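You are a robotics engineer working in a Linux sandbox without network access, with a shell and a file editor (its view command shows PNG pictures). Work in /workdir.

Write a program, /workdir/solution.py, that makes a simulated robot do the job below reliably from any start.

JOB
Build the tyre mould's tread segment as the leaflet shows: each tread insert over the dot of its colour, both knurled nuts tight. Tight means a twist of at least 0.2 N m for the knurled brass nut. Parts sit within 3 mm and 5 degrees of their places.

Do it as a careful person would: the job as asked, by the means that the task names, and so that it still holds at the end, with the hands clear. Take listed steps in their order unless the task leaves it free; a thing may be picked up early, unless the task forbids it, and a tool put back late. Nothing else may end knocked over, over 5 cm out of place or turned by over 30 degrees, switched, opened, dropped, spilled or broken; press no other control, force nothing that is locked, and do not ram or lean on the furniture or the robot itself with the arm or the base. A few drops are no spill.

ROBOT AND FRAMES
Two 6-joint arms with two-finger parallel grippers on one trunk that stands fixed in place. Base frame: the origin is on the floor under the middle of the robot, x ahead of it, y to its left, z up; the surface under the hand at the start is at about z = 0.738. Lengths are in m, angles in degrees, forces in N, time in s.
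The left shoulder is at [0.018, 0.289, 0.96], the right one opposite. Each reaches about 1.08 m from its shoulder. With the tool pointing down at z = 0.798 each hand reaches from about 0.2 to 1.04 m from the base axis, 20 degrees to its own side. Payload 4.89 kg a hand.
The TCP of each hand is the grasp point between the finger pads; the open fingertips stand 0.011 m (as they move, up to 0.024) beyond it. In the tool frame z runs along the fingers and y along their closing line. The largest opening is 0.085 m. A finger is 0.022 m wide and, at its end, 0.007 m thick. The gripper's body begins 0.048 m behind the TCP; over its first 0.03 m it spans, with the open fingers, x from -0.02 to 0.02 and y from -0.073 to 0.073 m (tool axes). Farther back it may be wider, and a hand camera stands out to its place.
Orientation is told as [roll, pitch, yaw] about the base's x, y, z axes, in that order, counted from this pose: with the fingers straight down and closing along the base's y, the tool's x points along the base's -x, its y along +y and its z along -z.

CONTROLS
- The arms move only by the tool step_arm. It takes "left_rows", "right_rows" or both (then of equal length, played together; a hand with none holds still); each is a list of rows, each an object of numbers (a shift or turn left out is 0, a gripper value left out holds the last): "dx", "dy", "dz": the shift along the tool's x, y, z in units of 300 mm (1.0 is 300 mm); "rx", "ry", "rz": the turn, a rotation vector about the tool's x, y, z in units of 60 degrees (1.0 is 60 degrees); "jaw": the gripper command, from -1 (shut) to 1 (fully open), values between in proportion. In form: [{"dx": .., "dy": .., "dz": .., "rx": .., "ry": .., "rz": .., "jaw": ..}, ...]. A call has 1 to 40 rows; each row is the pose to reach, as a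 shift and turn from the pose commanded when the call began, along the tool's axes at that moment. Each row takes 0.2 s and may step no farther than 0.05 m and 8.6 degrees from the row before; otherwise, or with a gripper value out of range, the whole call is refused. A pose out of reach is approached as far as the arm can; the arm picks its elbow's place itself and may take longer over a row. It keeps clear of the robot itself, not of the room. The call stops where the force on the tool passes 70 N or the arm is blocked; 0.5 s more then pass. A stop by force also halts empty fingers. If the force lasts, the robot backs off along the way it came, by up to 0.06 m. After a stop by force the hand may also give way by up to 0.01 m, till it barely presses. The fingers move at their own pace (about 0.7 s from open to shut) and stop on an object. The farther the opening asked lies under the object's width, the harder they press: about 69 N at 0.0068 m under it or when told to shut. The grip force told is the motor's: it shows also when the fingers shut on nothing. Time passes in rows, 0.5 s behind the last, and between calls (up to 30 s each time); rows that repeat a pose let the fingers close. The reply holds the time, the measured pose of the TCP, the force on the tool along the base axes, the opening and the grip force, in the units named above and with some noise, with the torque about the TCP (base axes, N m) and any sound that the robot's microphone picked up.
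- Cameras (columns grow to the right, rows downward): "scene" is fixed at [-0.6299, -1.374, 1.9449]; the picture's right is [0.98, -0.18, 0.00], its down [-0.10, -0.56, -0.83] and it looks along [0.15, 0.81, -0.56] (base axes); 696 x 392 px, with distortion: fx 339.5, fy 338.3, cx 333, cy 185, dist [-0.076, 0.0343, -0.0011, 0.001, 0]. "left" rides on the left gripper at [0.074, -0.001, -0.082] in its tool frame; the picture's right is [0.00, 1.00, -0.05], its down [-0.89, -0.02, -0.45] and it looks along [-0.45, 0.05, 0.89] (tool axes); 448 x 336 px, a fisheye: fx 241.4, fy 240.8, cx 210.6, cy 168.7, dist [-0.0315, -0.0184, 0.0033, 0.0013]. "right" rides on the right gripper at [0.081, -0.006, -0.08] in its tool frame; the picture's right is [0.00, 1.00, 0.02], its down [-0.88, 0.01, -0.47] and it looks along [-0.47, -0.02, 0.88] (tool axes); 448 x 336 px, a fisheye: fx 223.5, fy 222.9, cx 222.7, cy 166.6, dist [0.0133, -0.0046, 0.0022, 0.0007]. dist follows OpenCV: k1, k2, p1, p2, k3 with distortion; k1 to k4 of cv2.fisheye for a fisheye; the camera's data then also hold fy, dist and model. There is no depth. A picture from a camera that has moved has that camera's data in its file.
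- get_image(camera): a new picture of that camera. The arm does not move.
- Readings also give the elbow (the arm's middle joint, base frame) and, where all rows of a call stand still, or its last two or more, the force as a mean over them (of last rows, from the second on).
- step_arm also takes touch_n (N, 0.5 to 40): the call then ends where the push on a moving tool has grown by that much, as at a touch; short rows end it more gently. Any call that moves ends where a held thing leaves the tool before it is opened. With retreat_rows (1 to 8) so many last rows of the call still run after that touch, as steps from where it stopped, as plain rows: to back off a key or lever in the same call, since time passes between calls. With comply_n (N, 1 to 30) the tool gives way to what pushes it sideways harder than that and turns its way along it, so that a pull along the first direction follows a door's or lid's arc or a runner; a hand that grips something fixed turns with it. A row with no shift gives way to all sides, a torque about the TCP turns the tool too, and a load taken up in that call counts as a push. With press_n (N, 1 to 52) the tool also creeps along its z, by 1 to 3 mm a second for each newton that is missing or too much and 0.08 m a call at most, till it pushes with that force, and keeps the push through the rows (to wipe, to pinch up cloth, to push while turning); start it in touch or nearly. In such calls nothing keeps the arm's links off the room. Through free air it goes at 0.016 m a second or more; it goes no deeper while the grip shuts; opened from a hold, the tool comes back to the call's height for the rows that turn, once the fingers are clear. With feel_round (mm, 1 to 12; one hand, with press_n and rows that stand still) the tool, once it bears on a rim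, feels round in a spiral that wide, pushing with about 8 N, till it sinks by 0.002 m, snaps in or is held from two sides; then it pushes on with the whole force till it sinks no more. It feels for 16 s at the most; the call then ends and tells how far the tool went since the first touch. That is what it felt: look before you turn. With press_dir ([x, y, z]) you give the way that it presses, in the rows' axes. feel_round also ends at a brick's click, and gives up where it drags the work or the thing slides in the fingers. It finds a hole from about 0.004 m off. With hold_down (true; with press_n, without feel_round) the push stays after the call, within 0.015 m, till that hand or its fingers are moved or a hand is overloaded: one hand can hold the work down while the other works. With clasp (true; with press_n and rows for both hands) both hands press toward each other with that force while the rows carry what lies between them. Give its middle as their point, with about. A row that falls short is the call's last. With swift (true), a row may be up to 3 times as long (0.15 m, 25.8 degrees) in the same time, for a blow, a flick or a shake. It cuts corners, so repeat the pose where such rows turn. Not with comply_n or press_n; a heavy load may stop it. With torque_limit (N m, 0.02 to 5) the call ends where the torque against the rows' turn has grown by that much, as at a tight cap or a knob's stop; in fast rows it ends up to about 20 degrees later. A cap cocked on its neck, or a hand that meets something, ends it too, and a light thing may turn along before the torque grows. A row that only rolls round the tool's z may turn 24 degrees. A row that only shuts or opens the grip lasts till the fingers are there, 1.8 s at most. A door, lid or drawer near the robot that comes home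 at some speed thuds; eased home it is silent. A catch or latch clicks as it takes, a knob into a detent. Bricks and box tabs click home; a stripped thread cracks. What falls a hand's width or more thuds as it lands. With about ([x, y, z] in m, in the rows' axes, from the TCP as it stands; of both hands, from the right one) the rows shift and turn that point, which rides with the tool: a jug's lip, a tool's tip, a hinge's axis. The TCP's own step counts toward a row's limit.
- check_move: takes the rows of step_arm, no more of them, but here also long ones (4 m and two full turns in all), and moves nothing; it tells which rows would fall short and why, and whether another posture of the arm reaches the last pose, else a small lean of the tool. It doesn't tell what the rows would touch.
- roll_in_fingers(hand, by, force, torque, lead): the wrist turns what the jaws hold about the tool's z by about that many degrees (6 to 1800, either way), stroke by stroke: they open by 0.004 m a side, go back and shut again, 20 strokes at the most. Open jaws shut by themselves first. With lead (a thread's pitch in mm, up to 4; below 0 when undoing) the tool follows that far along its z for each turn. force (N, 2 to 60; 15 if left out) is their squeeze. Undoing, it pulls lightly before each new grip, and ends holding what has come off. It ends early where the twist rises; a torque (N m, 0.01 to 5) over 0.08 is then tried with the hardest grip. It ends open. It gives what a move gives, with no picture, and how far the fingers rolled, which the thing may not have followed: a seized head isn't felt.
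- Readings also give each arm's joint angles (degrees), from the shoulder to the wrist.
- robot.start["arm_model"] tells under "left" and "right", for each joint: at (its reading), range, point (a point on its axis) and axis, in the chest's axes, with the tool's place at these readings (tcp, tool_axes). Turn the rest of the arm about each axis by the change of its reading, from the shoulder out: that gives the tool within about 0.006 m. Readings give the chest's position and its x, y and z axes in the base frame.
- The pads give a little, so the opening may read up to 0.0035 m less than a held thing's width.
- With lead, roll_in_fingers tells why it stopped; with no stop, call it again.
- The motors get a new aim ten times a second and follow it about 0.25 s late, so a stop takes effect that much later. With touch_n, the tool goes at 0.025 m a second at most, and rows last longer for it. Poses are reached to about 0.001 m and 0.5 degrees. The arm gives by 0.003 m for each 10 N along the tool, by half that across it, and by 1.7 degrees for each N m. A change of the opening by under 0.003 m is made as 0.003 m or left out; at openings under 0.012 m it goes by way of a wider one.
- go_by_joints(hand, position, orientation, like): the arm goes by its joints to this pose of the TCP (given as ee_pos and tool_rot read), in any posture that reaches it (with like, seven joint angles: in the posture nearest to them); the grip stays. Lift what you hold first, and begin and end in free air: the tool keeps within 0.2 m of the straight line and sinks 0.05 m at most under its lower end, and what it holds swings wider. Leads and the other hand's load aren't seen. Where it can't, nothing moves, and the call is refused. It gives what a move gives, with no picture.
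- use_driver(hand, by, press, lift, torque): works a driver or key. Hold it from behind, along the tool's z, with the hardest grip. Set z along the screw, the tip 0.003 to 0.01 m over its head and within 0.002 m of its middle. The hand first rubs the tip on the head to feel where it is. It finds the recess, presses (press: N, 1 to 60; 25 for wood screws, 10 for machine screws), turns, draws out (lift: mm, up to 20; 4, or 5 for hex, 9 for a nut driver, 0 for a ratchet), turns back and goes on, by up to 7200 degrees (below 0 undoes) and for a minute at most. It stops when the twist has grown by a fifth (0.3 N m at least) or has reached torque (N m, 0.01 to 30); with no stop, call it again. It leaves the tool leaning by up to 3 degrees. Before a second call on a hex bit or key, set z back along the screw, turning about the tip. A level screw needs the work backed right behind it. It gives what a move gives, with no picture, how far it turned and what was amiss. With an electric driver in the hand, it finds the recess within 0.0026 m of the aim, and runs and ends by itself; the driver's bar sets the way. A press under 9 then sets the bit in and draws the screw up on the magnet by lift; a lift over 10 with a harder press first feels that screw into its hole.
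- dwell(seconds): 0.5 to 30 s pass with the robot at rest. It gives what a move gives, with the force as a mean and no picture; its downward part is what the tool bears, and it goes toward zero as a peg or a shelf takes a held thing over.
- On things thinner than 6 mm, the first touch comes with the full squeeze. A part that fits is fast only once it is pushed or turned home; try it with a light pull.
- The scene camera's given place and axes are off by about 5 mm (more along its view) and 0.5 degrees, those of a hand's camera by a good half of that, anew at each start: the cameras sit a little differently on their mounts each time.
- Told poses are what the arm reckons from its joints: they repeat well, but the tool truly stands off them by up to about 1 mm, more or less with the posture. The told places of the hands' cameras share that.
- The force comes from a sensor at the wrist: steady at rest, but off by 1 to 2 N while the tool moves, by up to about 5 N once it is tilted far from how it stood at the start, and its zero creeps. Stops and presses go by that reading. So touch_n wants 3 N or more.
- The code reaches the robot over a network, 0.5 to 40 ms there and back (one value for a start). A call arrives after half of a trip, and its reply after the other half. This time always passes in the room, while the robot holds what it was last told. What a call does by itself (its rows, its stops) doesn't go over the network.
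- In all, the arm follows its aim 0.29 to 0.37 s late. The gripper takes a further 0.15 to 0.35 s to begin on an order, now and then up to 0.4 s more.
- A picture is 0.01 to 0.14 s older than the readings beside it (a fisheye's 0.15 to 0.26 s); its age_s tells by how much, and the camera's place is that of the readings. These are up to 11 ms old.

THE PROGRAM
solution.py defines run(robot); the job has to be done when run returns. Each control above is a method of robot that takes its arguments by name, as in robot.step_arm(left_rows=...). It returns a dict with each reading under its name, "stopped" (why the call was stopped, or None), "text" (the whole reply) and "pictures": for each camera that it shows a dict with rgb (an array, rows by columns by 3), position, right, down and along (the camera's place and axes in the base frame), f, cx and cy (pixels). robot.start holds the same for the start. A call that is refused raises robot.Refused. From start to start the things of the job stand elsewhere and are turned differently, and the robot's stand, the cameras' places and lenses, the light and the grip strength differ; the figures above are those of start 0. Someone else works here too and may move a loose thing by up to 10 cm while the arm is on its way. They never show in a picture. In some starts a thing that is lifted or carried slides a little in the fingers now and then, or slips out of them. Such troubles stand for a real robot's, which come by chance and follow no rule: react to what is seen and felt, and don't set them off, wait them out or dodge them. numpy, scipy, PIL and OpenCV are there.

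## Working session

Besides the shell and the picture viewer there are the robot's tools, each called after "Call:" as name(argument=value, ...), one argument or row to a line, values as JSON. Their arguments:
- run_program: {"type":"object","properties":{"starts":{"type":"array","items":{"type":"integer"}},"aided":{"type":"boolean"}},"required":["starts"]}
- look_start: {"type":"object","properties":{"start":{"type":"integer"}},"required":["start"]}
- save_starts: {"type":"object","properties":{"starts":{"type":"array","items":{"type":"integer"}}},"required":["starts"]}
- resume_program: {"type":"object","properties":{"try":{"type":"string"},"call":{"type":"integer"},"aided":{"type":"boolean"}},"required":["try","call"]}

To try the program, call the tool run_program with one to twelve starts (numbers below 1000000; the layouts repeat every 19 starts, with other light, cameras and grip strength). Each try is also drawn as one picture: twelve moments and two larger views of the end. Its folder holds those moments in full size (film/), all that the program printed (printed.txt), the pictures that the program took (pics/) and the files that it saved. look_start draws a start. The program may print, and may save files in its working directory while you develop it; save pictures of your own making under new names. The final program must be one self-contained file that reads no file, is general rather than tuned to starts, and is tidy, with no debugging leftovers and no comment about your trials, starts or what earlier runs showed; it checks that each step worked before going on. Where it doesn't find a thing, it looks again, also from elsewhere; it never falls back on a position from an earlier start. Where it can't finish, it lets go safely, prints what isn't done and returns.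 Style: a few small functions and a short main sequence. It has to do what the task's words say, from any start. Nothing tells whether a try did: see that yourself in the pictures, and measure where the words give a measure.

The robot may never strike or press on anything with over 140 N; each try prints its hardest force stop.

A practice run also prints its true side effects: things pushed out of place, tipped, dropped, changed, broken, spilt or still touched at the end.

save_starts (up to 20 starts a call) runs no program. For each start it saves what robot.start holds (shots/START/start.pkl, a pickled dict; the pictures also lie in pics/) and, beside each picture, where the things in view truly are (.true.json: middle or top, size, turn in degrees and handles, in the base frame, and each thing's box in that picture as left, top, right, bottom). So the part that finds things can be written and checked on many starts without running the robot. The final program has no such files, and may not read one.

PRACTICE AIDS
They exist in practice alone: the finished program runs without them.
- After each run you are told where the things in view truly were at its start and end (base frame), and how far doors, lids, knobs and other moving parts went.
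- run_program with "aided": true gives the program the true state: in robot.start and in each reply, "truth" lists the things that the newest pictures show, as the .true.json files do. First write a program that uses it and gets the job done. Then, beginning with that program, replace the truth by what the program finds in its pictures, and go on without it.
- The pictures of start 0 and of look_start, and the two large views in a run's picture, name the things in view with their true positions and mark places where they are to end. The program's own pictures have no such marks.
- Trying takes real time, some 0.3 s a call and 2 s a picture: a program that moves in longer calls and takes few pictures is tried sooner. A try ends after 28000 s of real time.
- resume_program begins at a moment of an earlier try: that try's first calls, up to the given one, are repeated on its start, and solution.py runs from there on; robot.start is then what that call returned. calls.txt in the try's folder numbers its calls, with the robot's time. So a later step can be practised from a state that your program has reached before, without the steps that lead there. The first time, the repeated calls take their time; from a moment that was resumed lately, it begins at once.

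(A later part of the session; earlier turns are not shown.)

Call:
run_program(
  starts=[3000,4009,4010,4017,4018,4019,4020,4022,4023,4024,4025,4026],
)

```text
start 3000: the program ran to its end; ended at 2182 s after 997 calls; force stops 1, the hardest at 70 N; side effects: none; picture: runs/030_start3000/film.png
truly, at the start (base frame, m): red-dot tread insert middle [0.853, 0.172, 0.766], turned 7.0 degrees; yellow-dot tread insert middle [0.647, 0.231, 0.768], turned 116.0 degrees; brass stud pin middle [0.745, -0.243, 0.766], turned -136.0 degrees; green-dot tread insert middle [0.78, 0.246, 0.766], turned 41.0 degrees; blue-dot tread insert middle [0.583, 0.277, 0.768], turned -91.0 degrees; brass stud pin middle [0.708, -0.264, 0.766], turned 99.0 degrees; white-dot tread insert middle [0.676, 0.295, 0.771], turned -116.0 degrees; brass stud pin middle [0.655, -0.222, 0.748], turned -64.0 degrees; steel dowel middle [0.907, -0.075, 0.747], turned 101.0 degrees; steel dowel middle [0.62, -0.229, 0.756], turned 27.0 degrees; steel dowel middle [0.86, -0.052, 0.767], turned 102.0 degrees; steel dowel middle [0.683, -0.188, 0.767], turned -178.0 degrees; blue shoulder plate middle [0.608, 0.059, 0.777], turned -84.0 degrees; black end clamp middle [0.997, -0.22, 0.763], turned 179.0 degrees; blue shoulder plate middle [0.652, -0.108, 0.777], turned -15.0 degrees; black end clamp middle [0.888, -0.191, 0.775], turned -93.0 degrees
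truly, at the end (base frame, m): red-dot tread insert middle [0.752, 0.078, 0.792], turned -76.0 degrees; brass stud pin middle [0.777, -0.031, 0.798], turned 91.0 degrees; yellow-dot tread insert middle [0.76, 0.043, 0.788], turned -76.0 degrees; brass stud pin middle [0.76, 0.043, 0.798], turned -33.0 degrees; green-dot tread insert middle [0.769, 0.007, 0.786], turned -77.0 degrees; blue-dot tread insert middle [0.777, -0.031, 0.789], turned -77.0 degrees; brass stud pin middle [0.752, 0.078, 0.805], turned -157.0 degrees; white-dot tread insert middle [0.786, -0.065, 0.792], turned -76.0 degrees; brass stud pin middle [0.786, -0.065, 0.805], turned 94.0 degrees; blue shoulder plate middle [0.735, 0.0, 0.798], turned -77.0 degrees; black end clamp middle [0.794, -0.098, 0.795], turned -76.0 degrees; blue shoulder plate middle [0.802, 0.016, 0.798], turned 103.0 degrees; black end clamp middle [0.744, 0.113, 0.795], turned 104.0 degrees; knurled brass nut middle [0.743, 0.117, 0.823], turned -140.0 degrees
Trying again: there is no way to grip the dowel.
Trying again: the fingers did not find the dowel.
Trying again: there is no way to grip the dowel.
Trying again: the fingers did not find the dowel.
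Trying again: there is no way to grip the dowel.
Trying again: there is no way to grip the dowel.
The tread segment is built and both nuts are tight.

start 4009: the program ran to its end; ended at 1697 s after 748 calls; force stops 0; side effects: none; picture: runs/030_start4009/film.png
truly, at the start (base frame, m): red-dot tread insert middle [0.671, 0.267, 0.761], turned 155.0 degrees; brass stud pin middle [0.674, -0.242, 0.744], turned -103.0 degrees; yellow-dot tread insert middle [0.546, 0.23, 0.764], turned 171.0 degrees; brass stud pin middle [0.351, -0.342, 0.751], turned 167.0 degrees; green-dot tread insert middle [0.698, 0.067, 0.762], turned 85.0 degrees; blue-dot tread insert middle [0.604, 0.114, 0.764], turned 58.0 degrees; brass stud pin middle [0.346, -0.26, 0.751], turned -104.0 degrees; white-dot tread insert middle [0.624, 0.213, 0.768], turned 111.0 degrees; brass stud pin middle [0.349, -0.218, 0.751], turned 91.0 degrees; steel dowel middle [0.686, -0.177, 0.752], turned 43.0 degrees; steel dowel middle [0.561, -0.409, 0.763], turned -8.0 degrees; steel dowel middle [0.646, -0.202, 0.763], turned -145.0 degrees; steel dowel middle [0.578, -0.264, 0.763], turned 138.0 degrees; blue shoulder plate middle [0.464, 0.126, 0.771], turned 28.0 degrees; black end clamp middle [0.667, -0.44, 0.759], turned -101.0 degrees; blue shoulder plate middle [0.416, -0.083, 0.771], turned -68.0 degrees
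truly, at the end (base frame, m): red-dot tread insert middle [0.604, -0.026, 0.788], turned -104.0 degrees; brass stud pin middle [0.568, -0.171, 0.802], turned 178.0 degrees; yellow-dot tread insert middle [0.595, -0.061, 0.785], turned -103.0 degrees; brass stud pin middle [0.604, -0.026, 0.801], turned -104.0 degrees; green-dot tread insert middle [0.587, -0.098, 0.783], turned -104.0 degrees; blue-dot tread insert middle [0.577, -0.136, 0.785], turned -104.0 degrees; brass stud pin middle [0.595, -0.061, 0.794], turned -28.0 degrees; white-dot tread insert middle [0.568, -0.171, 0.788], turned -104.0 degrees; brass stud pin middle [0.577, -0.137, 0.795], turned 154.0 degrees; blue shoulder plate middle [0.621, -0.106, 0.794], turned -104.0 degrees; black end clamp middle [0.613, 0.009, 0.792], turned 76.0 degrees; blue shoulder plate middle [0.553, -0.089, 0.794], turned -104.0 degrees; black end clamp middle [0.56, -0.205, 0.792], turned -104.0 degrees; knurled brass nut middle [0.614, 0.014, 0.82], turned 52.0 degrees; knurled brass nut middle [0.559, -0.21, 0.82], turned 65.0 degrees
Trying again: there is no way to grip the pin.
Trying again: there is no way to grip the pin.
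The tread segment is built and both nuts are tight.

start 4010: the program ran to its end; ended at 1830 s after 849 calls; force stops 0; side effects: none; picture: runs/030_start4010/film.png
truly, at the start (base frame, m): red-dot tread insert middle [0.596, -0.33, 0.765], turned 87.0 degrees; brass stud pin middle [0.372, -0.145, 0.748], turned 161.0 degrees; yellow-dot tread insert middle [0.677, 0.217, 0.761], turned -163.0 degrees; brass stud pin middle [0.48, -0.252, 0.76], turned 148.0 degrees; green-dot tread insert middle [0.785, 0.247, 0.759], turned -95.0 degrees; blue-dot tread insert middle [0.654, 0.284, 0.762], turned -154.0 degrees; brass stud pin middle [0.668, -0.19, 0.76], turned -82.0 degrees; white-dot tread insert middle [0.596, 0.238, 0.765], turned -14.0 degrees; brass stud pin middle [0.345, -0.253, 0.748], turned -98.0 degrees; steel dowel middle [0.53, -0.02, 0.76], turned 98.0 degrees; steel dowel middle [0.713, -0.085, 0.749], turned -7.0 degrees; steel dowel middle [0.675, -0.25, 0.749], turned -85.0 degrees; steel dowel middle [0.686, -0.353, 0.749], turned -110.0 degrees; blue shoulder plate middle [0.513, 0.154, 0.771], turned 77.0 degrees; black end clamp middle [0.401, -0.036, 0.757], turned 164.0 degrees; blue shoulder plate middle [0.462, -0.119, 0.771], turned 68.0 degrees
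truly, at the end (base frame, m): red-dot tread insert middle [0.628, 0.064, 0.787], turned -104.0 degrees; brass stud pin middle [0.6, -0.051, 0.794], turned -92.0 degrees; yellow-dot tread insert middle [0.62, 0.028, 0.783], turned -104.0 degrees; brass stud pin middle [0.628, 0.064, 0.801], turned -137.0 degrees; green-dot tread insert middle [0.61, -0.011, 0.781], turned -104.0 degrees; blue-dot tread insert middle [0.6, -0.051, 0.784], turned -104.0 degrees; brass stud pin middle [0.62, 0.028, 0.793], turned -21.0 degrees; white-dot tread insert middle [0.591, -0.087, 0.787], turned -103.0 degrees; brass stud pin middle [0.591, -0.087, 0.801], turned -16.0 degrees; blue shoulder plate middle [0.574, -0.002, 0.793], turned 76.0 degrees; black end clamp middle [0.583, -0.122, 0.791], turned -104.0 degrees; blue shoulder plate middle [0.646, -0.019, 0.793], turned 76.0 degrees; black end clamp middle [0.638, 0.101, 0.791], turned 76.0 degrees; knurled brass nut middle [0.639, 0.106, 0.82], turned -79.0 degrees; knurled brass nut middle [0.581, -0.127, 0.82], turned -101.0 degrees
Trying again: the red slipped out of the fingers.
Trying again: the plate slipped out of the fingers.
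The tread segment is built and both nuts are tight.

start 4017: the program ran to its end; ended at 1540 s after 664 calls; force stops 0; side effects: none; picture: runs/030_start4017/film.png
truly, at the start (base frame, m): red-dot tread insert middle [0.762, 0.182, 0.777], turned -51.0 degrees; brass stud pin middle [0.497, -0.049, 0.759], turned 155.0 degrees; yellow-dot tread insert middle [0.552, 0.289, 0.773], turned -2.0 degrees; brass stud pin middle [0.703, -0.206, 0.771], turned 107.0 degrees; green-dot tread insert middle [0.7, 0.315, 0.771], turned -77.0 degrees; blue-dot tread insert middle [0.677, 0.168, 0.773], turned -82.0 degrees; brass stud pin middle [0.478, -0.224, 0.759], turned -113.0 degrees; white-dot tread insert middle [0.651, 0.25, 0.777], turned -69.0 degrees; brass stud pin middle [0.529, -0.247, 0.771], turned 179.0 degrees; steel dowel middle [0.536, -0.278, 0.772], turned -167.0 degrees; steel dowel middle [0.493, -0.267, 0.76], turned 176.0 degrees; steel dowel middle [0.782, -0.175, 0.772], turned 89.0 degrees; steel dowel middle [0.725, -0.353, 0.772], turned 5.0 degrees; blue shoulder plate middle [0.534, 0.09, 0.783], turned -153.0 degrees; black end clamp middle [0.785, -0.314, 0.78], turned -159.0 degrees; blue shoulder plate middle [0.568, -0.164, 0.783], turned 94.0 degrees
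truly, at the end (base frame, m): red-dot tread insert middle [0.676, 0.044, 0.798], turned -89.0 degrees; brass stud pin middle [0.677, 0.007, 0.804], turned -173.0 degrees; yellow-dot tread insert middle [0.677, 0.007, 0.794], turned -89.0 degrees; brass stud pin middle [0.676, 0.043, 0.812], turned 153.0 degrees; green-dot tread insert middle [0.678, -0.033, 0.792], turned -89.0 degrees; blue-dot tread insert middle [0.678, -0.074, 0.795], turned -89.0 degrees; brass stud pin middle [0.678, -0.111, 0.812], turned -37.0 degrees; white-dot tread insert middle [0.679, -0.111, 0.798], turned -89.0 degrees; brass stud pin middle [0.678, -0.073, 0.805], turned -45.0 degrees; blue shoulder plate middle [0.641, -0.033, 0.804], turned 91.0 degrees; black end clamp middle [0.676, 0.082, 0.802], turned 91.0 degrees; blue shoulder plate middle [0.714, -0.032, 0.804], turned 91.0 degrees; black end clamp middle [0.68, -0.146, 0.802], turned -89.0 degrees; knurled brass nut middle [0.68, -0.152, 0.831], turned -90.0 degrees; knurled brass nut middle [0.675, 0.087, 0.831], turned 178.0 degrees
The tread segment is built and both nuts are tight.

start 4018: the program ran to its end; ended at 1442 s after 627 calls; force stops 0; side effects: none; picture: runs/030_start4018/film.png
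truly, at the start (base frame, m): red-dot tread insert middle [0.632, 0.116, 0.774], turned 39.0 degrees; brass stud pin middle [0.638, -0.214, 0.768], turned -11.0 degrees; yellow-dot tread insert middle [0.488, 0.165, 0.77], turned 117.0 degrees; brass stud pin middle [0.418, -0.148, 0.768], turned -153.0 degrees; green-dot tread insert middle [0.512, 0.253, 0.763], turned -88.0 degrees; blue-dot tread insert middle [0.555, 0.19, 0.77], turned 87.0 degrees; brass stud pin middle [0.486, -0.351, 0.768], turned 0.0 degrees; white-dot tread insert middle [0.514, 0.1, 0.774], turned -176.0 degrees; brass stud pin middle [0.672, -0.382, 0.757], turned -45.0 degrees; steel dowel middle [0.409, -0.438, 0.769], turned -98.0 degrees; steel dowel middle [0.371, -0.396, 0.757], turned 112.0 degrees; steel dowel middle [0.384, -0.185, 0.748], turned -82.0 degrees; steel dowel middle [0.403, -0.397, 0.769], turned 110.0 degrees; blue shoulder plate middle [0.469, 0.0, 0.78], turned 95.0 degrees; black end clamp middle [0.594, -0.425, 0.777], turned -12.0 degrees; blue shoulder plate middle [0.457, -0.215, 0.78], turned 100.0 degrees
truly, at the end (base frame, m): red-dot tread insert middle [0.576, -0.048, 0.795], turned -94.0 degrees; brass stud pin middle [0.576, -0.048, 0.808], turned 75.0 degrees; yellow-dot tread insert middle [0.574, -0.084, 0.791], turned -94.0 degrees; brass stud pin middle [0.57, -0.163, 0.801], turned -81.0 degrees; green-dot tread insert middle [0.572, -0.122, 0.789], turned -94.0 degrees; blue-dot tread insert middle [0.569, -0.163, 0.792], turned -93.0 degrees; brass stud pin middle [0.574, -0.084, 0.801], turned 86.0 degrees; white-dot tread insert middle [0.567, -0.199, 0.795], turned -94.0 degrees; brass stud pin middle [0.567, -0.199, 0.809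], turned 55.0 degrees; steel dowel middle [0.532, -0.178, 0.779], turned 97.0 degrees; steel dowel middle [0.539, -0.062, 0.779], turned 122.0 degrees; blue shoulder plate middle [0.608, -0.125, 0.801], turned 87.0 degrees; black end clamp middle [0.564, -0.234, 0.798], turned -93.0 degrees; blue shoulder plate middle [0.536, -0.12, 0.801], turned 87.0 degrees; black end clamp middle [0.579, -0.01, 0.798], turned 87.0 degrees; knurled brass nut middle [0.579, -0.005, 0.827], turned -1.0 degrees
The tread segment is built and both nuts are tight.

start 4019: the program ran to its end; ended at 1402 s after 601 calls; force stops 0; side effects: none; picture: runs/030_start4019/film.png
truly, at the start (base frame, m): red-dot tread insert middle [0.537, 0.291, 0.765], turned -15.0 degrees; brass stud pin middle [0.519, -0.3, 0.76], turned 66.0 degrees; yellow-dot tread insert middle [0.417, 0.259, 0.761], turned -68.0 degrees; brass stud pin middle [0.708, -0.042, 0.76], turned 75.0 degrees; green-dot tread insert middle [0.617, 0.296, 0.759], turned 111.0 degrees; blue-dot tread insert middle [0.561, 0.199, 0.761], turned -95.0 degrees; brass stud pin middle [0.443, -0.118, 0.748], turned 126.0 degrees; white-dot tread insert middle [0.636, 0.223, 0.765], turned -69.0 degrees; brass stud pin middle [0.446, -0.268, 0.748], turned -46.0 degrees; steel dowel middle [0.473, -0.267, 0.749], turned -13.0 degrees; steel dowel middle [0.42, -0.238, 0.749], turned 120.0 degrees; steel dowel middle [0.705, -0.177, 0.76], turned -135.0 degrees; steel dowel middle [0.735, -0.188, 0.749], turned -155.0 degrees; blue shoulder plate middle [0.455, 0.116, 0.77], turned 93.0 degrees; black end clamp middle [0.439, -0.185, 0.761], turned 36.0 degrees; blue shoulder plate middle [0.501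, -0.127, 0.77], turned 113.0 degrees
truly, at the end (base frame, m): red-dot tread insert middle [0.592, 0.067, 0.785], turned -83.0 degrees; brass stud pin middle [0.592, 0.067, 0.798], turned 162.0 degrees; yellow-dot tread insert middle [0.597, 0.031, 0.782], turned -83.0 degrees; brass stud pin middle [0.611, -0.079, 0.799], turned 157.0 degrees; green-dot tread insert middle [0.601, -0.005, 0.78], turned -83.0 degrees; blue-dot tread insert middle [0.606, -0.045, 0.782], turned -83.0 degrees; brass stud pin middle [0.597, 0.031, 0.791], turned 178.0 degrees; white-dot tread insert middle [0.61, -0.08, 0.785], turned -84.0 degrees; brass stud pin middle [0.606, -0.045, 0.791], turned 50.0 degrees; blue shoulder plate middle [0.636, -0.001, 0.791], turned 97.0 degrees; black end clamp middle [0.615, -0.113, 0.789], turned -85.0 degrees; blue shoulder plate middle [0.567, -0.009, 0.791], turned -83.0 degrees; black end clamp middle [0.588, 0.103, 0.789], turned 97.0 degrees; knurled brass nut middle [0.615, -0.119, 0.817], turned 62.0 degrees; knurled brass nut middle [0.587, 0.108, 0.817], turned 42.0 degrees; teal work t-shirt middle [0.675, 0.716, 0.75], its own corners (two of the hem, then the upper outer ends) [[0.61, 0.867, 0.748], [0.702, 0.878, 0.749], [0.767, 0.783, 0.749], [0.568, 0.759, 0.749]], the middle of its top edge [0.652, 0.898, 0.741], 29% lying open
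The tread segment is built and both nuts are tight.

start 4020: the program ran to its end; ended at 1503 s after 625 calls; force stops 0; side effects: none; picture: runs/030_start4020/film.png
truly, at the start (base frame, m): red-dot tread insert middle [0.407, 0.104, 0.773], turned -167.0 degrees; brass stud pin middle [0.656, 0.104, 0.768], turned 127.0 degrees; yellow-dot tread insert middle [0.502, 0.354, 0.77], turned -79.0 degrees; brass stud pin middle [0.676, -0.167, 0.768], turned 128.0 degrees; green-dot tread insert middle [0.548, 0.468, 0.768], turned 11.0 degrees; blue-dot tread insert middle [0.45, 0.423, 0.77], turned 172.0 degrees; brass stud pin middle [0.639, -0.129, 0.768], turned 95.0 degrees; white-dot tread insert middle [0.384, 0.416, 0.773], turned 32.0 degrees; brass stud pin middle [0.659, 0.005, 0.768], turned 150.0 degrees; steel dowel middle [0.684, 0.023, 0.769], turned 96.0 degrees; steel dowel middle [0.418, -0.018, 0.757], turned 45.0 degrees; steel dowel middle [0.71, 0.024, 0.757], turned -86.0 degrees; steel dowel middle [0.427, -0.194, 0.757], turned -162.0 degrees; blue shoulder plate middle [0.397, 0.257, 0.779], turned -83.0 degrees; black end clamp middle [0.657, -0.046, 0.777], turned -146.0 degrees; blue shoulder plate middle [0.476, -0.013, 0.779], turned 85.0 degrees
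truly, at the end (base frame, m): red-dot tread insert middle [0.544, 0.215, 0.795], turned -79.0 degrees; brass stud pin middle [0.566, 0.102, 0.801], turned 63.0 degrees; yellow-dot tread insert middle [0.551, 0.18, 0.791], turned -78.0 degrees; brass stud pin middle [0.573, 0.066, 0.809], turned -145.0 degrees; green-dot tread insert middle [0.559, 0.142, 0.789], turned -79.0 degrees; blue-dot tread insert middle [0.566, 0.102, 0.791], turned -80.0 degrees; brass stud pin middle [0.551, 0.18, 0.801], turned -179.0 degrees; white-dot tread insert middle [0.573, 0.066, 0.795], turned -78.0 degrees; brass stud pin middle [0.544, 0.215, 0.808], turned 12.0 degrees; blue shoulder plate middle [0.523, 0.135, 0.801], turned -79.0 degrees; black end clamp middle [0.537, 0.252, 0.798], turned 101.0 degrees; blue shoulder plate middle [0.594, 0.149, 0.801], turned 101.0 degrees; black end clamp middle [0.579, 0.032, 0.798], turned -78.0 degrees; knurled brass nut middle [0.581, 0.026, 0.827], turned 168.0 degrees; knurled brass nut middle [0.536, 0.258, 0.827], turned -22.0 degrees; teal work t-shirt middle [0.58, 0.867, 0.758], its own corners (two of the hem, then the upper outer ends) [[0.505, 1.013, 0.756], [0.596, 1.031, 0.757], [0.668, 0.94, 0.757], [0.471, 0.902, 0.757]], the middle of its top edge [0.545, 1.047, 0.749], 29% lying open
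The tread segment is built and both nuts are tight.

start 4022: the program ran to its end; ended at 1465 s after 620 calls; force stops 0; side effects: none; picture: runs/030_start4022/film.png
truly, at the start (base frame, m): red-dot tread insert middle [0.617, 0.315, 0.763], turned 154.0 degrees; brass stud pin middle [0.406, -0.106, 0.746], turned -140.0 degrees; yellow-dot tread insert middle [0.393, 0.327, 0.759], turned 136.0 degrees; brass stud pin middle [0.654, 0.101, 0.758], turned 129.0 degrees; green-dot tread insert middle [0.471, 0.485, 0.751], turned 99.0 degrees; blue-dot tread insert middle [0.473, 0.394, 0.76], turned 174.0 degrees; brass stud pin middle [0.574, -0.216, 0.758], turned 124.0 degrees; white-dot tread insert middle [0.495, 0.291, 0.763], turned 117.0 degrees; brass stud pin middle [0.457, -0.12, 0.746], turned -166.0 degrees; steel dowel middle [0.649, -0.143, 0.759], turned -65.0 degrees; steel dowel middle [0.45, -0.187, 0.747], turned 80.0 degrees; steel dowel middle [0.431, -0.062, 0.738], turned -76.0 degrees; steel dowel middle [0.523, -0.152, 0.759], turned 92.0 degrees; blue shoulder plate middle [0.382, 0.156, 0.768], turned -17.0 degrees; black end clamp middle [0.711, -0.09, 0.767], turned 157.0 degrees; blue shoulder plate middle [0.47, 0.005, 0.769], turned 92.0 degrees
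truly, at the end (base frame, m): red-dot tread insert middle [0.543, 0.195, 0.785], turned -76.0 degrees; brass stud pin middle [0.581, 0.048, 0.798], turned -65.0 degrees; yellow-dot tread insert middle [0.552, 0.159, 0.781], turned -75.0 degrees; brass stud pin middle [0.543, 0.195, 0.798], turned 69.0 degrees; green-dot tread insert middle [0.562, 0.122, 0.779], turned -76.0 degrees; blue-dot tread insert middle [0.572, 0.083, 0.781], turned -76.0 degrees; brass stud pin middle [0.552, 0.159, 0.791], turned -146.0 degrees; white-dot tread insert middle [0.581, 0.048, 0.785], turned -75.0 degrees; brass stud pin middle [0.572, 0.083, 0.791], turned -173.0 degrees; blue shoulder plate middle [0.596, 0.131, 0.791], turned -76.0 degrees; black end clamp middle [0.59, 0.014, 0.788], turned -75.0 degrees; blue shoulder plate middle [0.528, 0.113, 0.791], turned 105.0 degrees; black end clamp middle [0.534, 0.231, 0.788], turned 105.0 degrees; knurled brass nut middle [0.591, 0.009, 0.817], turned 138.0 degrees; knurled brass nut middle [0.532, 0.236, 0.817], turned 11.0 degrees; teal work t-shirt middle [0.539, 0.847, 0.748], its own corners (two of the hem, then the upper outer ends) [[0.456, 0.989, 0.746], [0.545, 1.012, 0.747], [0.622, 0.926, 0.747], [0.428, 0.876, 0.747]], the middle of its top edge [0.493, 1.025, 0.739], 29% lying open
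The tread segment is built and both nuts are tight.

start 4023: the program ran to its end; ended at 1429 s after 646 calls; force stops 0; side effects: none; picture: runs/030_start4023/film.png
truly, at the start (base frame, m): red-dot tread insert middle [0.607, 0.296, 0.769], turned -113.0 degrees; brass stud pin middle [0.637, -0.139, 0.764], turned -34.0 degrees; yellow-dot tread insert middle [0.41, 0.34, 0.765], turned -113.0 degrees; brass stud pin middle [0.445, -0.223, 0.764], turned 42.0 degrees; green-dot tread insert middle [0.382, 0.418, 0.759], turned -32.0 degrees; blue-dot tread insert middle [0.49, 0.276, 0.765], turned -80.0 degrees; brass stud pin middle [0.48, -0.172, 0.764], turned 142.0 degrees; white-dot tread insert middle [0.497, 0.351, 0.769], turned -79.0 degrees; brass stud pin middle [0.385, -0.098, 0.752], turned 174.0 degrees; steel dowel middle [0.505, -0.163, 0.764], turned 0.0 degrees; steel dowel middle [0.523, -0.19, 0.764], turned -114.0 degrees; steel dowel middle [0.615, -0.114, 0.764], turned -146.0 degrees; steel dowel middle [0.417, -0.095, 0.753], turned -31.0 degrees; blue shoulder plate middle [0.388, 0.186, 0.774], turned -160.0 degrees; black end clamp middle [0.367, 0.014, 0.761], turned 150.0 degrees; blue shoulder plate middle [0.465, -0.036, 0.775], turned 120.0 degrees
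truly, at the end (base frame, m): red-dot tread insert middle [0.552, 0.148, 0.79], turned -83.0 degrees; brass stud pin middle [0.552, 0.148, 0.803], turned 63.0 degrees; yellow-dot tread insert middle [0.557, 0.112, 0.786], turned -83.0 degrees; brass stud pin middle [0.566, 0.035, 0.796], turned 126.0 degrees; green-dot tread insert middle [0.562, 0.074, 0.784], turned -83.0 degrees; blue-dot tread insert middle [0.566, 0.035, 0.787], turned -83.0 degrees; brass stud pin middle [0.557, 0.112, 0.796], turned -135.0 degrees; white-dot tread insert middle [0.571, -0.001, 0.79], turned -82.0 degrees; brass stud pin middle [0.571, -0.001, 0.803], turned -119.0 degrees; blue shoulder plate middle [0.527, 0.07, 0.796], turned 97.0 degrees; black end clamp middle [0.548, 0.185, 0.793], turned 97.0 degrees; blue shoulder plate middle [0.597, 0.079, 0.796], turned 98.0 degrees; black end clamp middle [0.576, -0.036, 0.793], turned -83.0 degrees; knurled brass nut middle [0.547, 0.19, 0.822], turned -156.0 degrees; knurled brass nut middle [0.576, -0.041, 0.822], turned 21.0 degrees; teal work t-shirt middle [0.632, 0.797, 0.754], its own corners (two of the hem, then the upper outer ends) [[0.567, 0.947, 0.752], [0.659, 0.959, 0.753], [0.724, 0.864, 0.753], [0.525, 0.839, 0.753]], the middle of its top edge [0.609, 0.979, 0.745], 29% lying open
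The tread segment is built and both nuts are tight.

start 4024: the program ran to its end; ended at 1550 s after 686 calls; force stops 0; side effects: none; picture: runs/030_start4024/film.png
truly, at the start (base frame, m): red-dot tread insert middle [0.558, 0.231, 0.775], turned 92.0 degrees; brass stud pin middle [0.351, -0.2, 0.77], turned 64.0 degrees; yellow-dot tread insert middle [0.36, 0.284, 0.772], turned 1.0 degrees; brass stud pin middle [0.619, -0.26, 0.759], turned 71.0 degrees; green-dot tread insert middle [0.531, 0.382, 0.765], turned -77.0 degrees; blue-dot tread insert middle [0.449, 0.251, 0.772], turned -14.0 degrees; brass stud pin middle [0.51, -0.258, 0.77], turned 6.0 degrees; white-dot tread insert middle [0.441, 0.314, 0.775], turned 99.0 degrees; brass stud pin middle [0.585, -0.056, 0.759], turned 163.0 degrees; steel dowel middle [0.287, -0.014, 0.76], turned -134.0 degrees; steel dowel middle [0.484, -0.276, 0.771], turned 154.0 degrees; steel dowel middle [0.265, -0.123, 0.76], turned -49.0 degrees; steel dowel middle [0.54, -0.155, 0.771], turned 32.0 degrees; blue shoulder plate middle [0.342, 0.156, 0.781], turned -145.0 degrees; black end clamp middle [0.528, -0.194, 0.779], turned 58.0 degrees; blue shoulder plate middle [0.358, -0.095, 0.781], turned -110.0 degrees
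truly, at the end (base frame, m): red-dot tread insert middle [0.477, 0.095, 0.796], turned -93.0 degrees; brass stud pin middle [0.477, 0.095, 0.809], turned 165.0 degrees; yellow-dot tread insert middle [0.476, 0.059, 0.793], turned -93.0 degrees; brass stud pin middle [0.471, -0.017, 0.802], turned 159.0 degrees; green-dot tread insert middle [0.474, 0.022, 0.791], turned -93.0 degrees; blue-dot tread insert middle [0.471, -0.017, 0.793], turned -93.0 degrees; brass stud pin middle [0.476, 0.059, 0.802], turned 93.0 degrees; white-dot tread insert middle [0.469, -0.053, 0.796], turned -93.0 degrees; brass stud pin middle [0.469, -0.053, 0.81], turned -140.0 degrees; blue shoulder plate middle [0.439, 0.024, 0.802], turned 87.0 degrees; black end clamp middle [0.467, -0.086, 0.799], turned -93.0 degrees; blue shoulder plate middle [0.509, 0.021, 0.802], turned -93.0 degrees; black end clamp middle [0.48, 0.13, 0.799], turned 87.0 degrees; knurled brass nut middle [0.48, 0.136, 0.828], turned 70.0 degrees; knurled brass nut middle [0.468, -0.092, 0.828], turned 100.0 degrees; teal work t-shirt middle [0.67, 0.72, 0.761], its own corners (two of the hem, then the upper outer ends) [[0.633, 0.88, 0.759], [0.725, 0.875, 0.76], [0.773, 0.77, 0.761], [0.573, 0.781, 0.76]], the middle of its top edge [0.68, 0.904, 0.752], 29% lying open
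Trying again: the clamp slipped out of the fingers.
The tread segment is built and both nuts are tight.

start 4025: the program ran to its end; ended at 1597 s after 682 calls; force stops 0; side effects: none; picture: runs/030_start4025/film.png
truly, at the start (base frame, m): red-dot tread insert middle [0.383, 0.297, 0.763], turned 139.0 degrees; brass stud pin middle [0.402, -0.172, 0.747], turned 67.0 degrees; yellow-dot tread insert middle [0.408, 0.425, 0.76], turned 106.0 degrees; brass stud pin middle [0.391, 0.082, 0.747], turned -4.0 degrees; green-dot tread insert middle [0.564, 0.329, 0.758], turned 150.0 degrees; blue-dot tread insert middle [0.468, 0.328, 0.76], turned 132.0 degrees; brass stud pin middle [0.377, -0.128, 0.747], turned 153.0 degrees; white-dot tread insert middle [0.57, 0.42, 0.763], turned -75.0 degrees; brass stud pin middle [0.615, -0.056, 0.758], turned -8.0 degrees; steel dowel middle [0.643, 0.053, 0.759], turned 118.0 degrees; steel dowel middle [0.672, -0.156, 0.759], turned 174.0 degrees; steel dowel middle [0.634, 0.118, 0.759], turned 71.0 degrees; blue shoulder plate middle [0.384, 0.235, 0.769], turned -159.0 degrees; black end clamp middle [0.668, -0.047, 0.767], turned -18.0 degrees; blue shoulder plate middle [0.399, -0.032, 0.758], turned 102.0 degrees; black end clamp middle [0.745, -0.169, 0.755], turned 16.0 degrees
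truly, at the end (base frame, m): red-dot tread insert middle [0.539, 0.206, 0.785], turned -84.0 degrees; brass stud pin middle [0.554, 0.093, 0.791], turned 151.0 degrees; yellow-dot tread insert middle [0.543, 0.17, 0.781], turned -82.0 degrees; brass stud pin middle [0.543, 0.17, 0.791], turned -11.0 degrees; green-dot tread insert middle [0.549, 0.132, 0.779], turned -83.0 degrees; blue-dot tread insert middle [0.554, 0.093, 0.781], turned -83.0 degrees; brass stud pin middle [0.559, 0.057, 0.798], turned -139.0 degrees; white-dot tread insert middle [0.559, 0.057, 0.785], turned -83.0 degrees; brass stud pin middle [0.539, 0.206, 0.798], turned 73.0 degrees; blue shoulder plate middle [0.513, 0.128, 0.791], turned 97.0 degrees; black end clamp middle [0.534, 0.243, 0.788], turned 97.0 degrees; blue shoulder plate middle [0.584, 0.137, 0.791], turned 97.0 degrees; black end clamp middle [0.563, 0.022, 0.788], turned -83.0 degrees; knurled brass nut middle [0.564, 0.017, 0.817], turned -111.0 degrees; knurled brass nut middle [0.534, 0.248, 0.817], turned -140.0 degrees; teal work t-shirt middle [0.615, 0.855, 0.748], its own corners (two of the hem, then the upper outer ends) [[0.549, 1.005, 0.746], [0.64, 1.017, 0.747], [0.706, 0.923, 0.747], [0.508, 0.896, 0.747]], the middle of its top edge [0.59, 1.037, 0.739], 29% lying open
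Trying again: the fingers did not find the white.
The tread segment is built and both nuts are tight.

start 4026: the program ran to its end; ended at 2071 s after 935 calls; force stops 0; side effects: none; picture: runs/030_start4026/film.png
truly, at the start (base frame, m): red-dot tread insert middle [0.864, 0.175, 0.76], turned 17.0 degrees; brass stud pin middle [0.893, -0.018, 0.748], turned 109.0 degrees; yellow-dot tread insert middle [0.647, 0.231, 0.768], turned 116.0 degrees; brass stud pin middle [0.745, -0.243, 0.766], turned -136.0 degrees; green-dot tread insert middle [0.78, 0.246, 0.766], turned 41.0 degrees; blue-dot tread insert middle [0.583, 0.277, 0.768], turned -91.0 degrees; brass stud pin middle [0.708, -0.264, 0.766], turned 99.0 degrees; white-dot tread insert middle [0.676, 0.295, 0.771], turned -116.0 degrees; brass stud pin middle [0.656, -0.223, 0.748], turned -64.0 degrees; steel dowel middle [0.911, -0.081, 0.747], turned 100.0 degrees; steel dowel middle [0.62, -0.229, 0.756], turned 27.0 degrees; steel dowel middle [0.86, -0.052, 0.767], turned 102.0 degrees; steel dowel middle [0.683, -0.188, 0.767], turned -178.0 degrees; blue shoulder plate middle [0.608, 0.059, 0.777], turned -84.0 degrees; black end clamp middle [0.997, -0.22, 0.763], turned 179.0 degrees; blue shoulder plate middle [0.652, -0.108, 0.777], turned -15.0 degrees
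truly, at the end (base frame, m): red-dot tread insert middle [0.754, 0.075, 0.792], turned -74.0 degrees; brass stud pin middle [0.784, -0.032, 0.798], turned 72.0 degrees; yellow-dot tread insert middle [0.763, 0.041, 0.788], turned -74.0 degrees; brass stud pin middle [0.763, 0.041, 0.798], turned -31.0 degrees; green-dot tread insert middle [0.774, 0.006, 0.786], turned -75.0 degrees; blue-dot tread insert middle [0.784, -0.032, 0.789], turned -74.0 degrees; brass stud pin middle [0.754, 0.075, 0.805], turned -154.0 degrees; white-dot tread insert middle [0.793, -0.066, 0.792], turned -74.0 degrees; brass stud pin middle [0.793, -0.066, 0.805], turned -85.0 degrees; blue shoulder plate middle [0.74, -0.004, 0.798], turned -74.0 degrees; black end clamp middle [0.802, -0.098, 0.795], turned -74.0 degrees; blue shoulder plate middle [0.807, 0.015, 0.798], turned 106.0 degrees; black end clamp middle [0.745, 0.109, 0.795], turned 106.0 degrees; knurled brass nut middle [0.743, 0.115, 0.823], turned -137.0 degrees; knurled brass nut middle [0.804, -0.103, 0.823], turned -148.0 degrees
Trying again: the fingers did not find the pin.
Trying again: the fingers did not find the pin.
Trying again: the fingers did not find the pin.
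Trying again: there is no way to grip the dowel.
Trying again: there is no way to grip the dowel.
The tread segment is built and both nuts are tight.
```

```bash
cd /workdir/dev; md5sum ../solution.py final_029.py; cat last.py; python last.py 030 -2; ls /workdir; ls /workdir/runs 2>/dev/null | tail -20
```

```text
ef18944a69a290eaa6bc1601e2acd776  ../solution.py
ef18944a69a290eaa6bc1601e2acd776  final_029.py
import sys, glob, os, numpy as np, cv2
runs = sorted(glob.glob(f'/workdir/runs/{sys.argv[1]}_start*'))
tiles = []
for r in runs:
    ps = sorted(glob.glob(r + '/pics/*.png'), key=lambda p: int(os.path.basename(p).split('_')[0]))
    ps = [p for p in ps if 'scene' not in p]
    im = cv2.imread(ps[int(sys.argv[2]) if len(sys.argv) > 2 else -2])
    cv2.putText(im, r.split('start')[-1] + ' ' + os.path.basename(ps[-2]), (5, 20), 0, 0.6, (0, 255, 255), 2)
    tiles.append(im)
while len(tiles) % 3: tiles.append(0 * tiles[0])
cv2.imwrite('/tmp/last.png', np.vstack([np.hstack(tiles[i:i + 3]) for i in range(0, len(tiles), 3)]))
dev
mont.py
pics
runs
shots
solution.py
start0
things.py
v
028_start3003
028_start3004
028_start3005
028_start3006
028_start3007
028_start3008
028_start3009
028_start3014
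030_start3000
030_start4009
030_start4010
030_start4017
030_start4018
030_start4019
030_start4020
030_start4022
030_start4023
030_start4024
030_start4025
030_start4026
```

View /tmp/last.png

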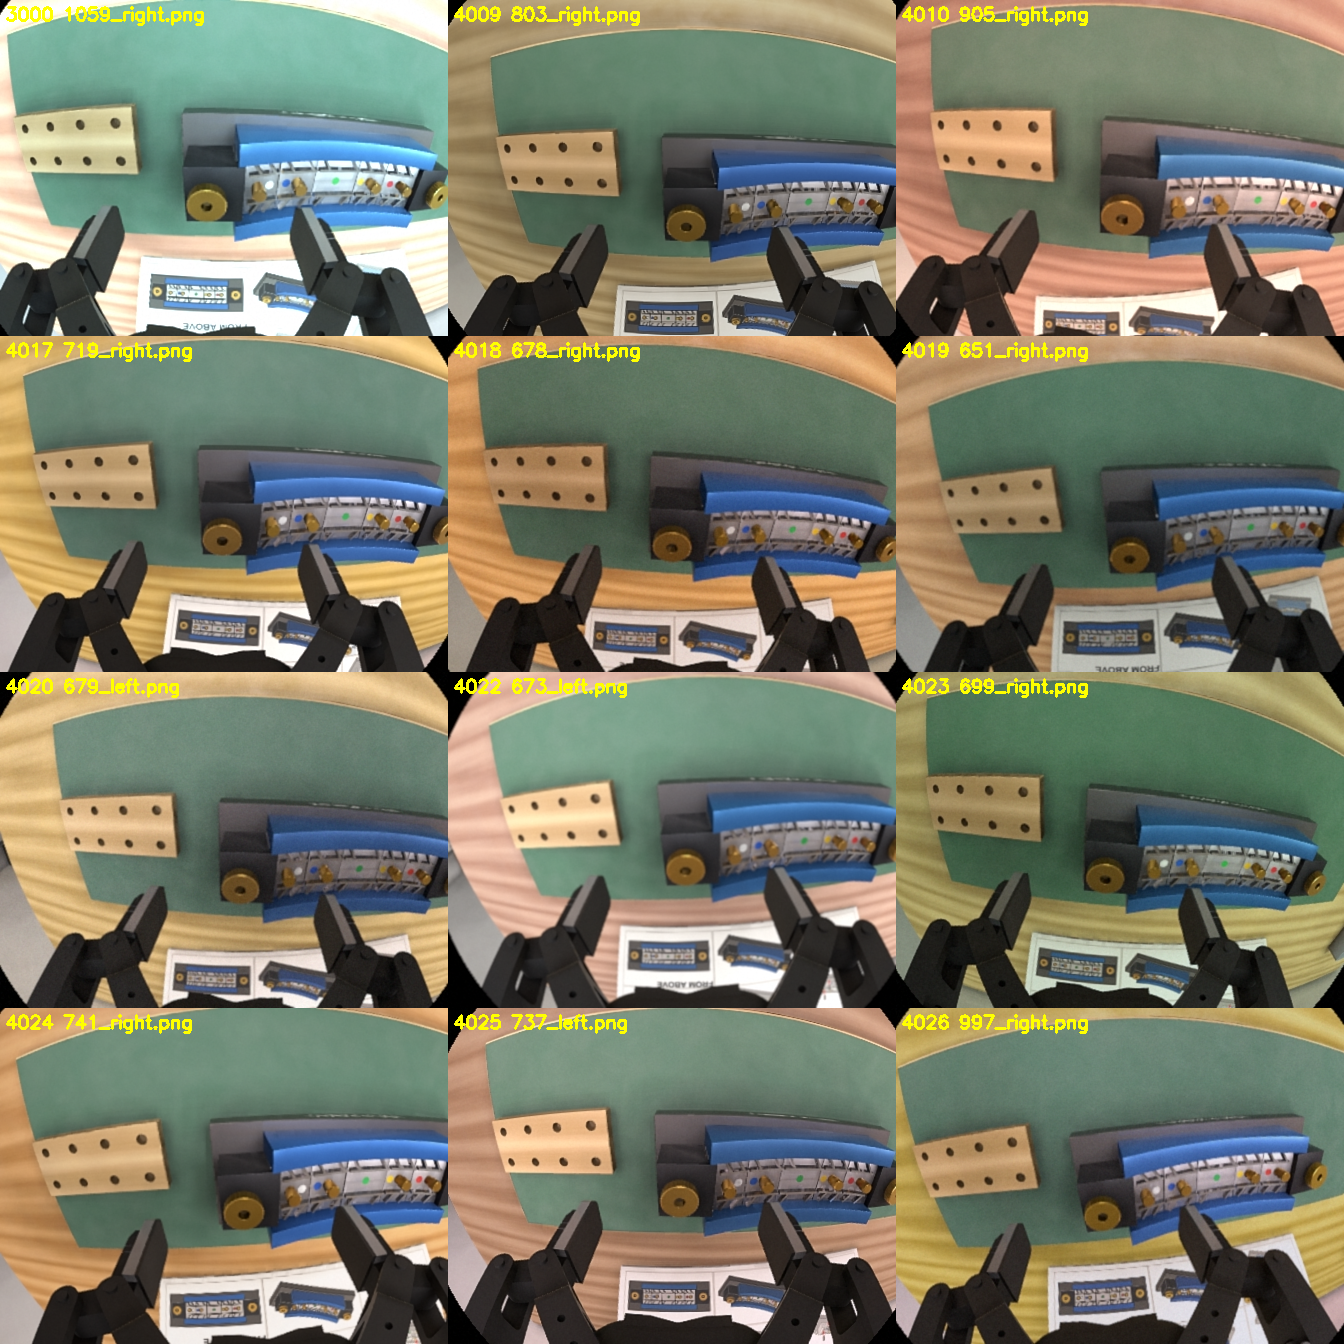

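```bash
cd /workdir; grep -n -i "leaflet\|open(\|imwrite\|truth\|start [0-9]" solution.py; sed -n '/^def run/,$p' solution.py; for s in 3000 4018; do echo == $s; tail -15 runs/030_start$s/printed.txt; done
```

```text
378:    "leaflet": Shape([(0, 0), (193, 0), (175, 265)], 420, spacing=15)}
626:    def find_leaflet(self, views):
627:        """The leaflet's stand, from the line where its pale sheet meets the table."""
634:        return Part("leaflet", shift(*foot) @ turn((heading(self.base[:, 1]) + yaw) * Z), 1.0)
942:    """Finds the carrier and the leaflet, and how each camera sits on its hand."""
953:            bench.fixed.append(bench.find_leaflet(views))
966:    bench.fixed[-1] = bench.find_leaflet(views)
1261:def leaflet_steps(bench):
1262:    """Each part in its place, in the leaflet's order, with the offset that it comes from and its guides' height."""
1328:        steps = leaflet_steps(bench)
def run(robot):
    arms = left, right = Arm(robot, "left"), Arm(robot, "right")
    left.other, right.other, steps = right, left, []
    try:
        bench = find_bench(arms)
        steps = leaflet_steps(bench)
        bench.mould += [step.part for step in steps]
        while steps:
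            carry_out(arms, steps)
            bench.placed.append(steps.pop(0).part)
        print("The tread segment is built and both nuts are tight.")
    except Exception as trouble:
        print(f"Giving up: {trouble}. Not done: {', '.join(step.part.kind for step in steps) or 'all of the job'}.")
    if left.bench:
        let_go(arms)
== 3000
Trying again: there is no way to grip the dowel.
Trying again: the fingers did not find the dowel.
Trying again: there is no way to grip the dowel.
Trying again: the fingers did not find the dowel.
Trying again: there is no way to grip the dowel.
Trying again: there is no way to grip the dowel.
The tread segment is built and both nuts are tight.
== 4018
The tread segment is built and both nuts are tight.
```

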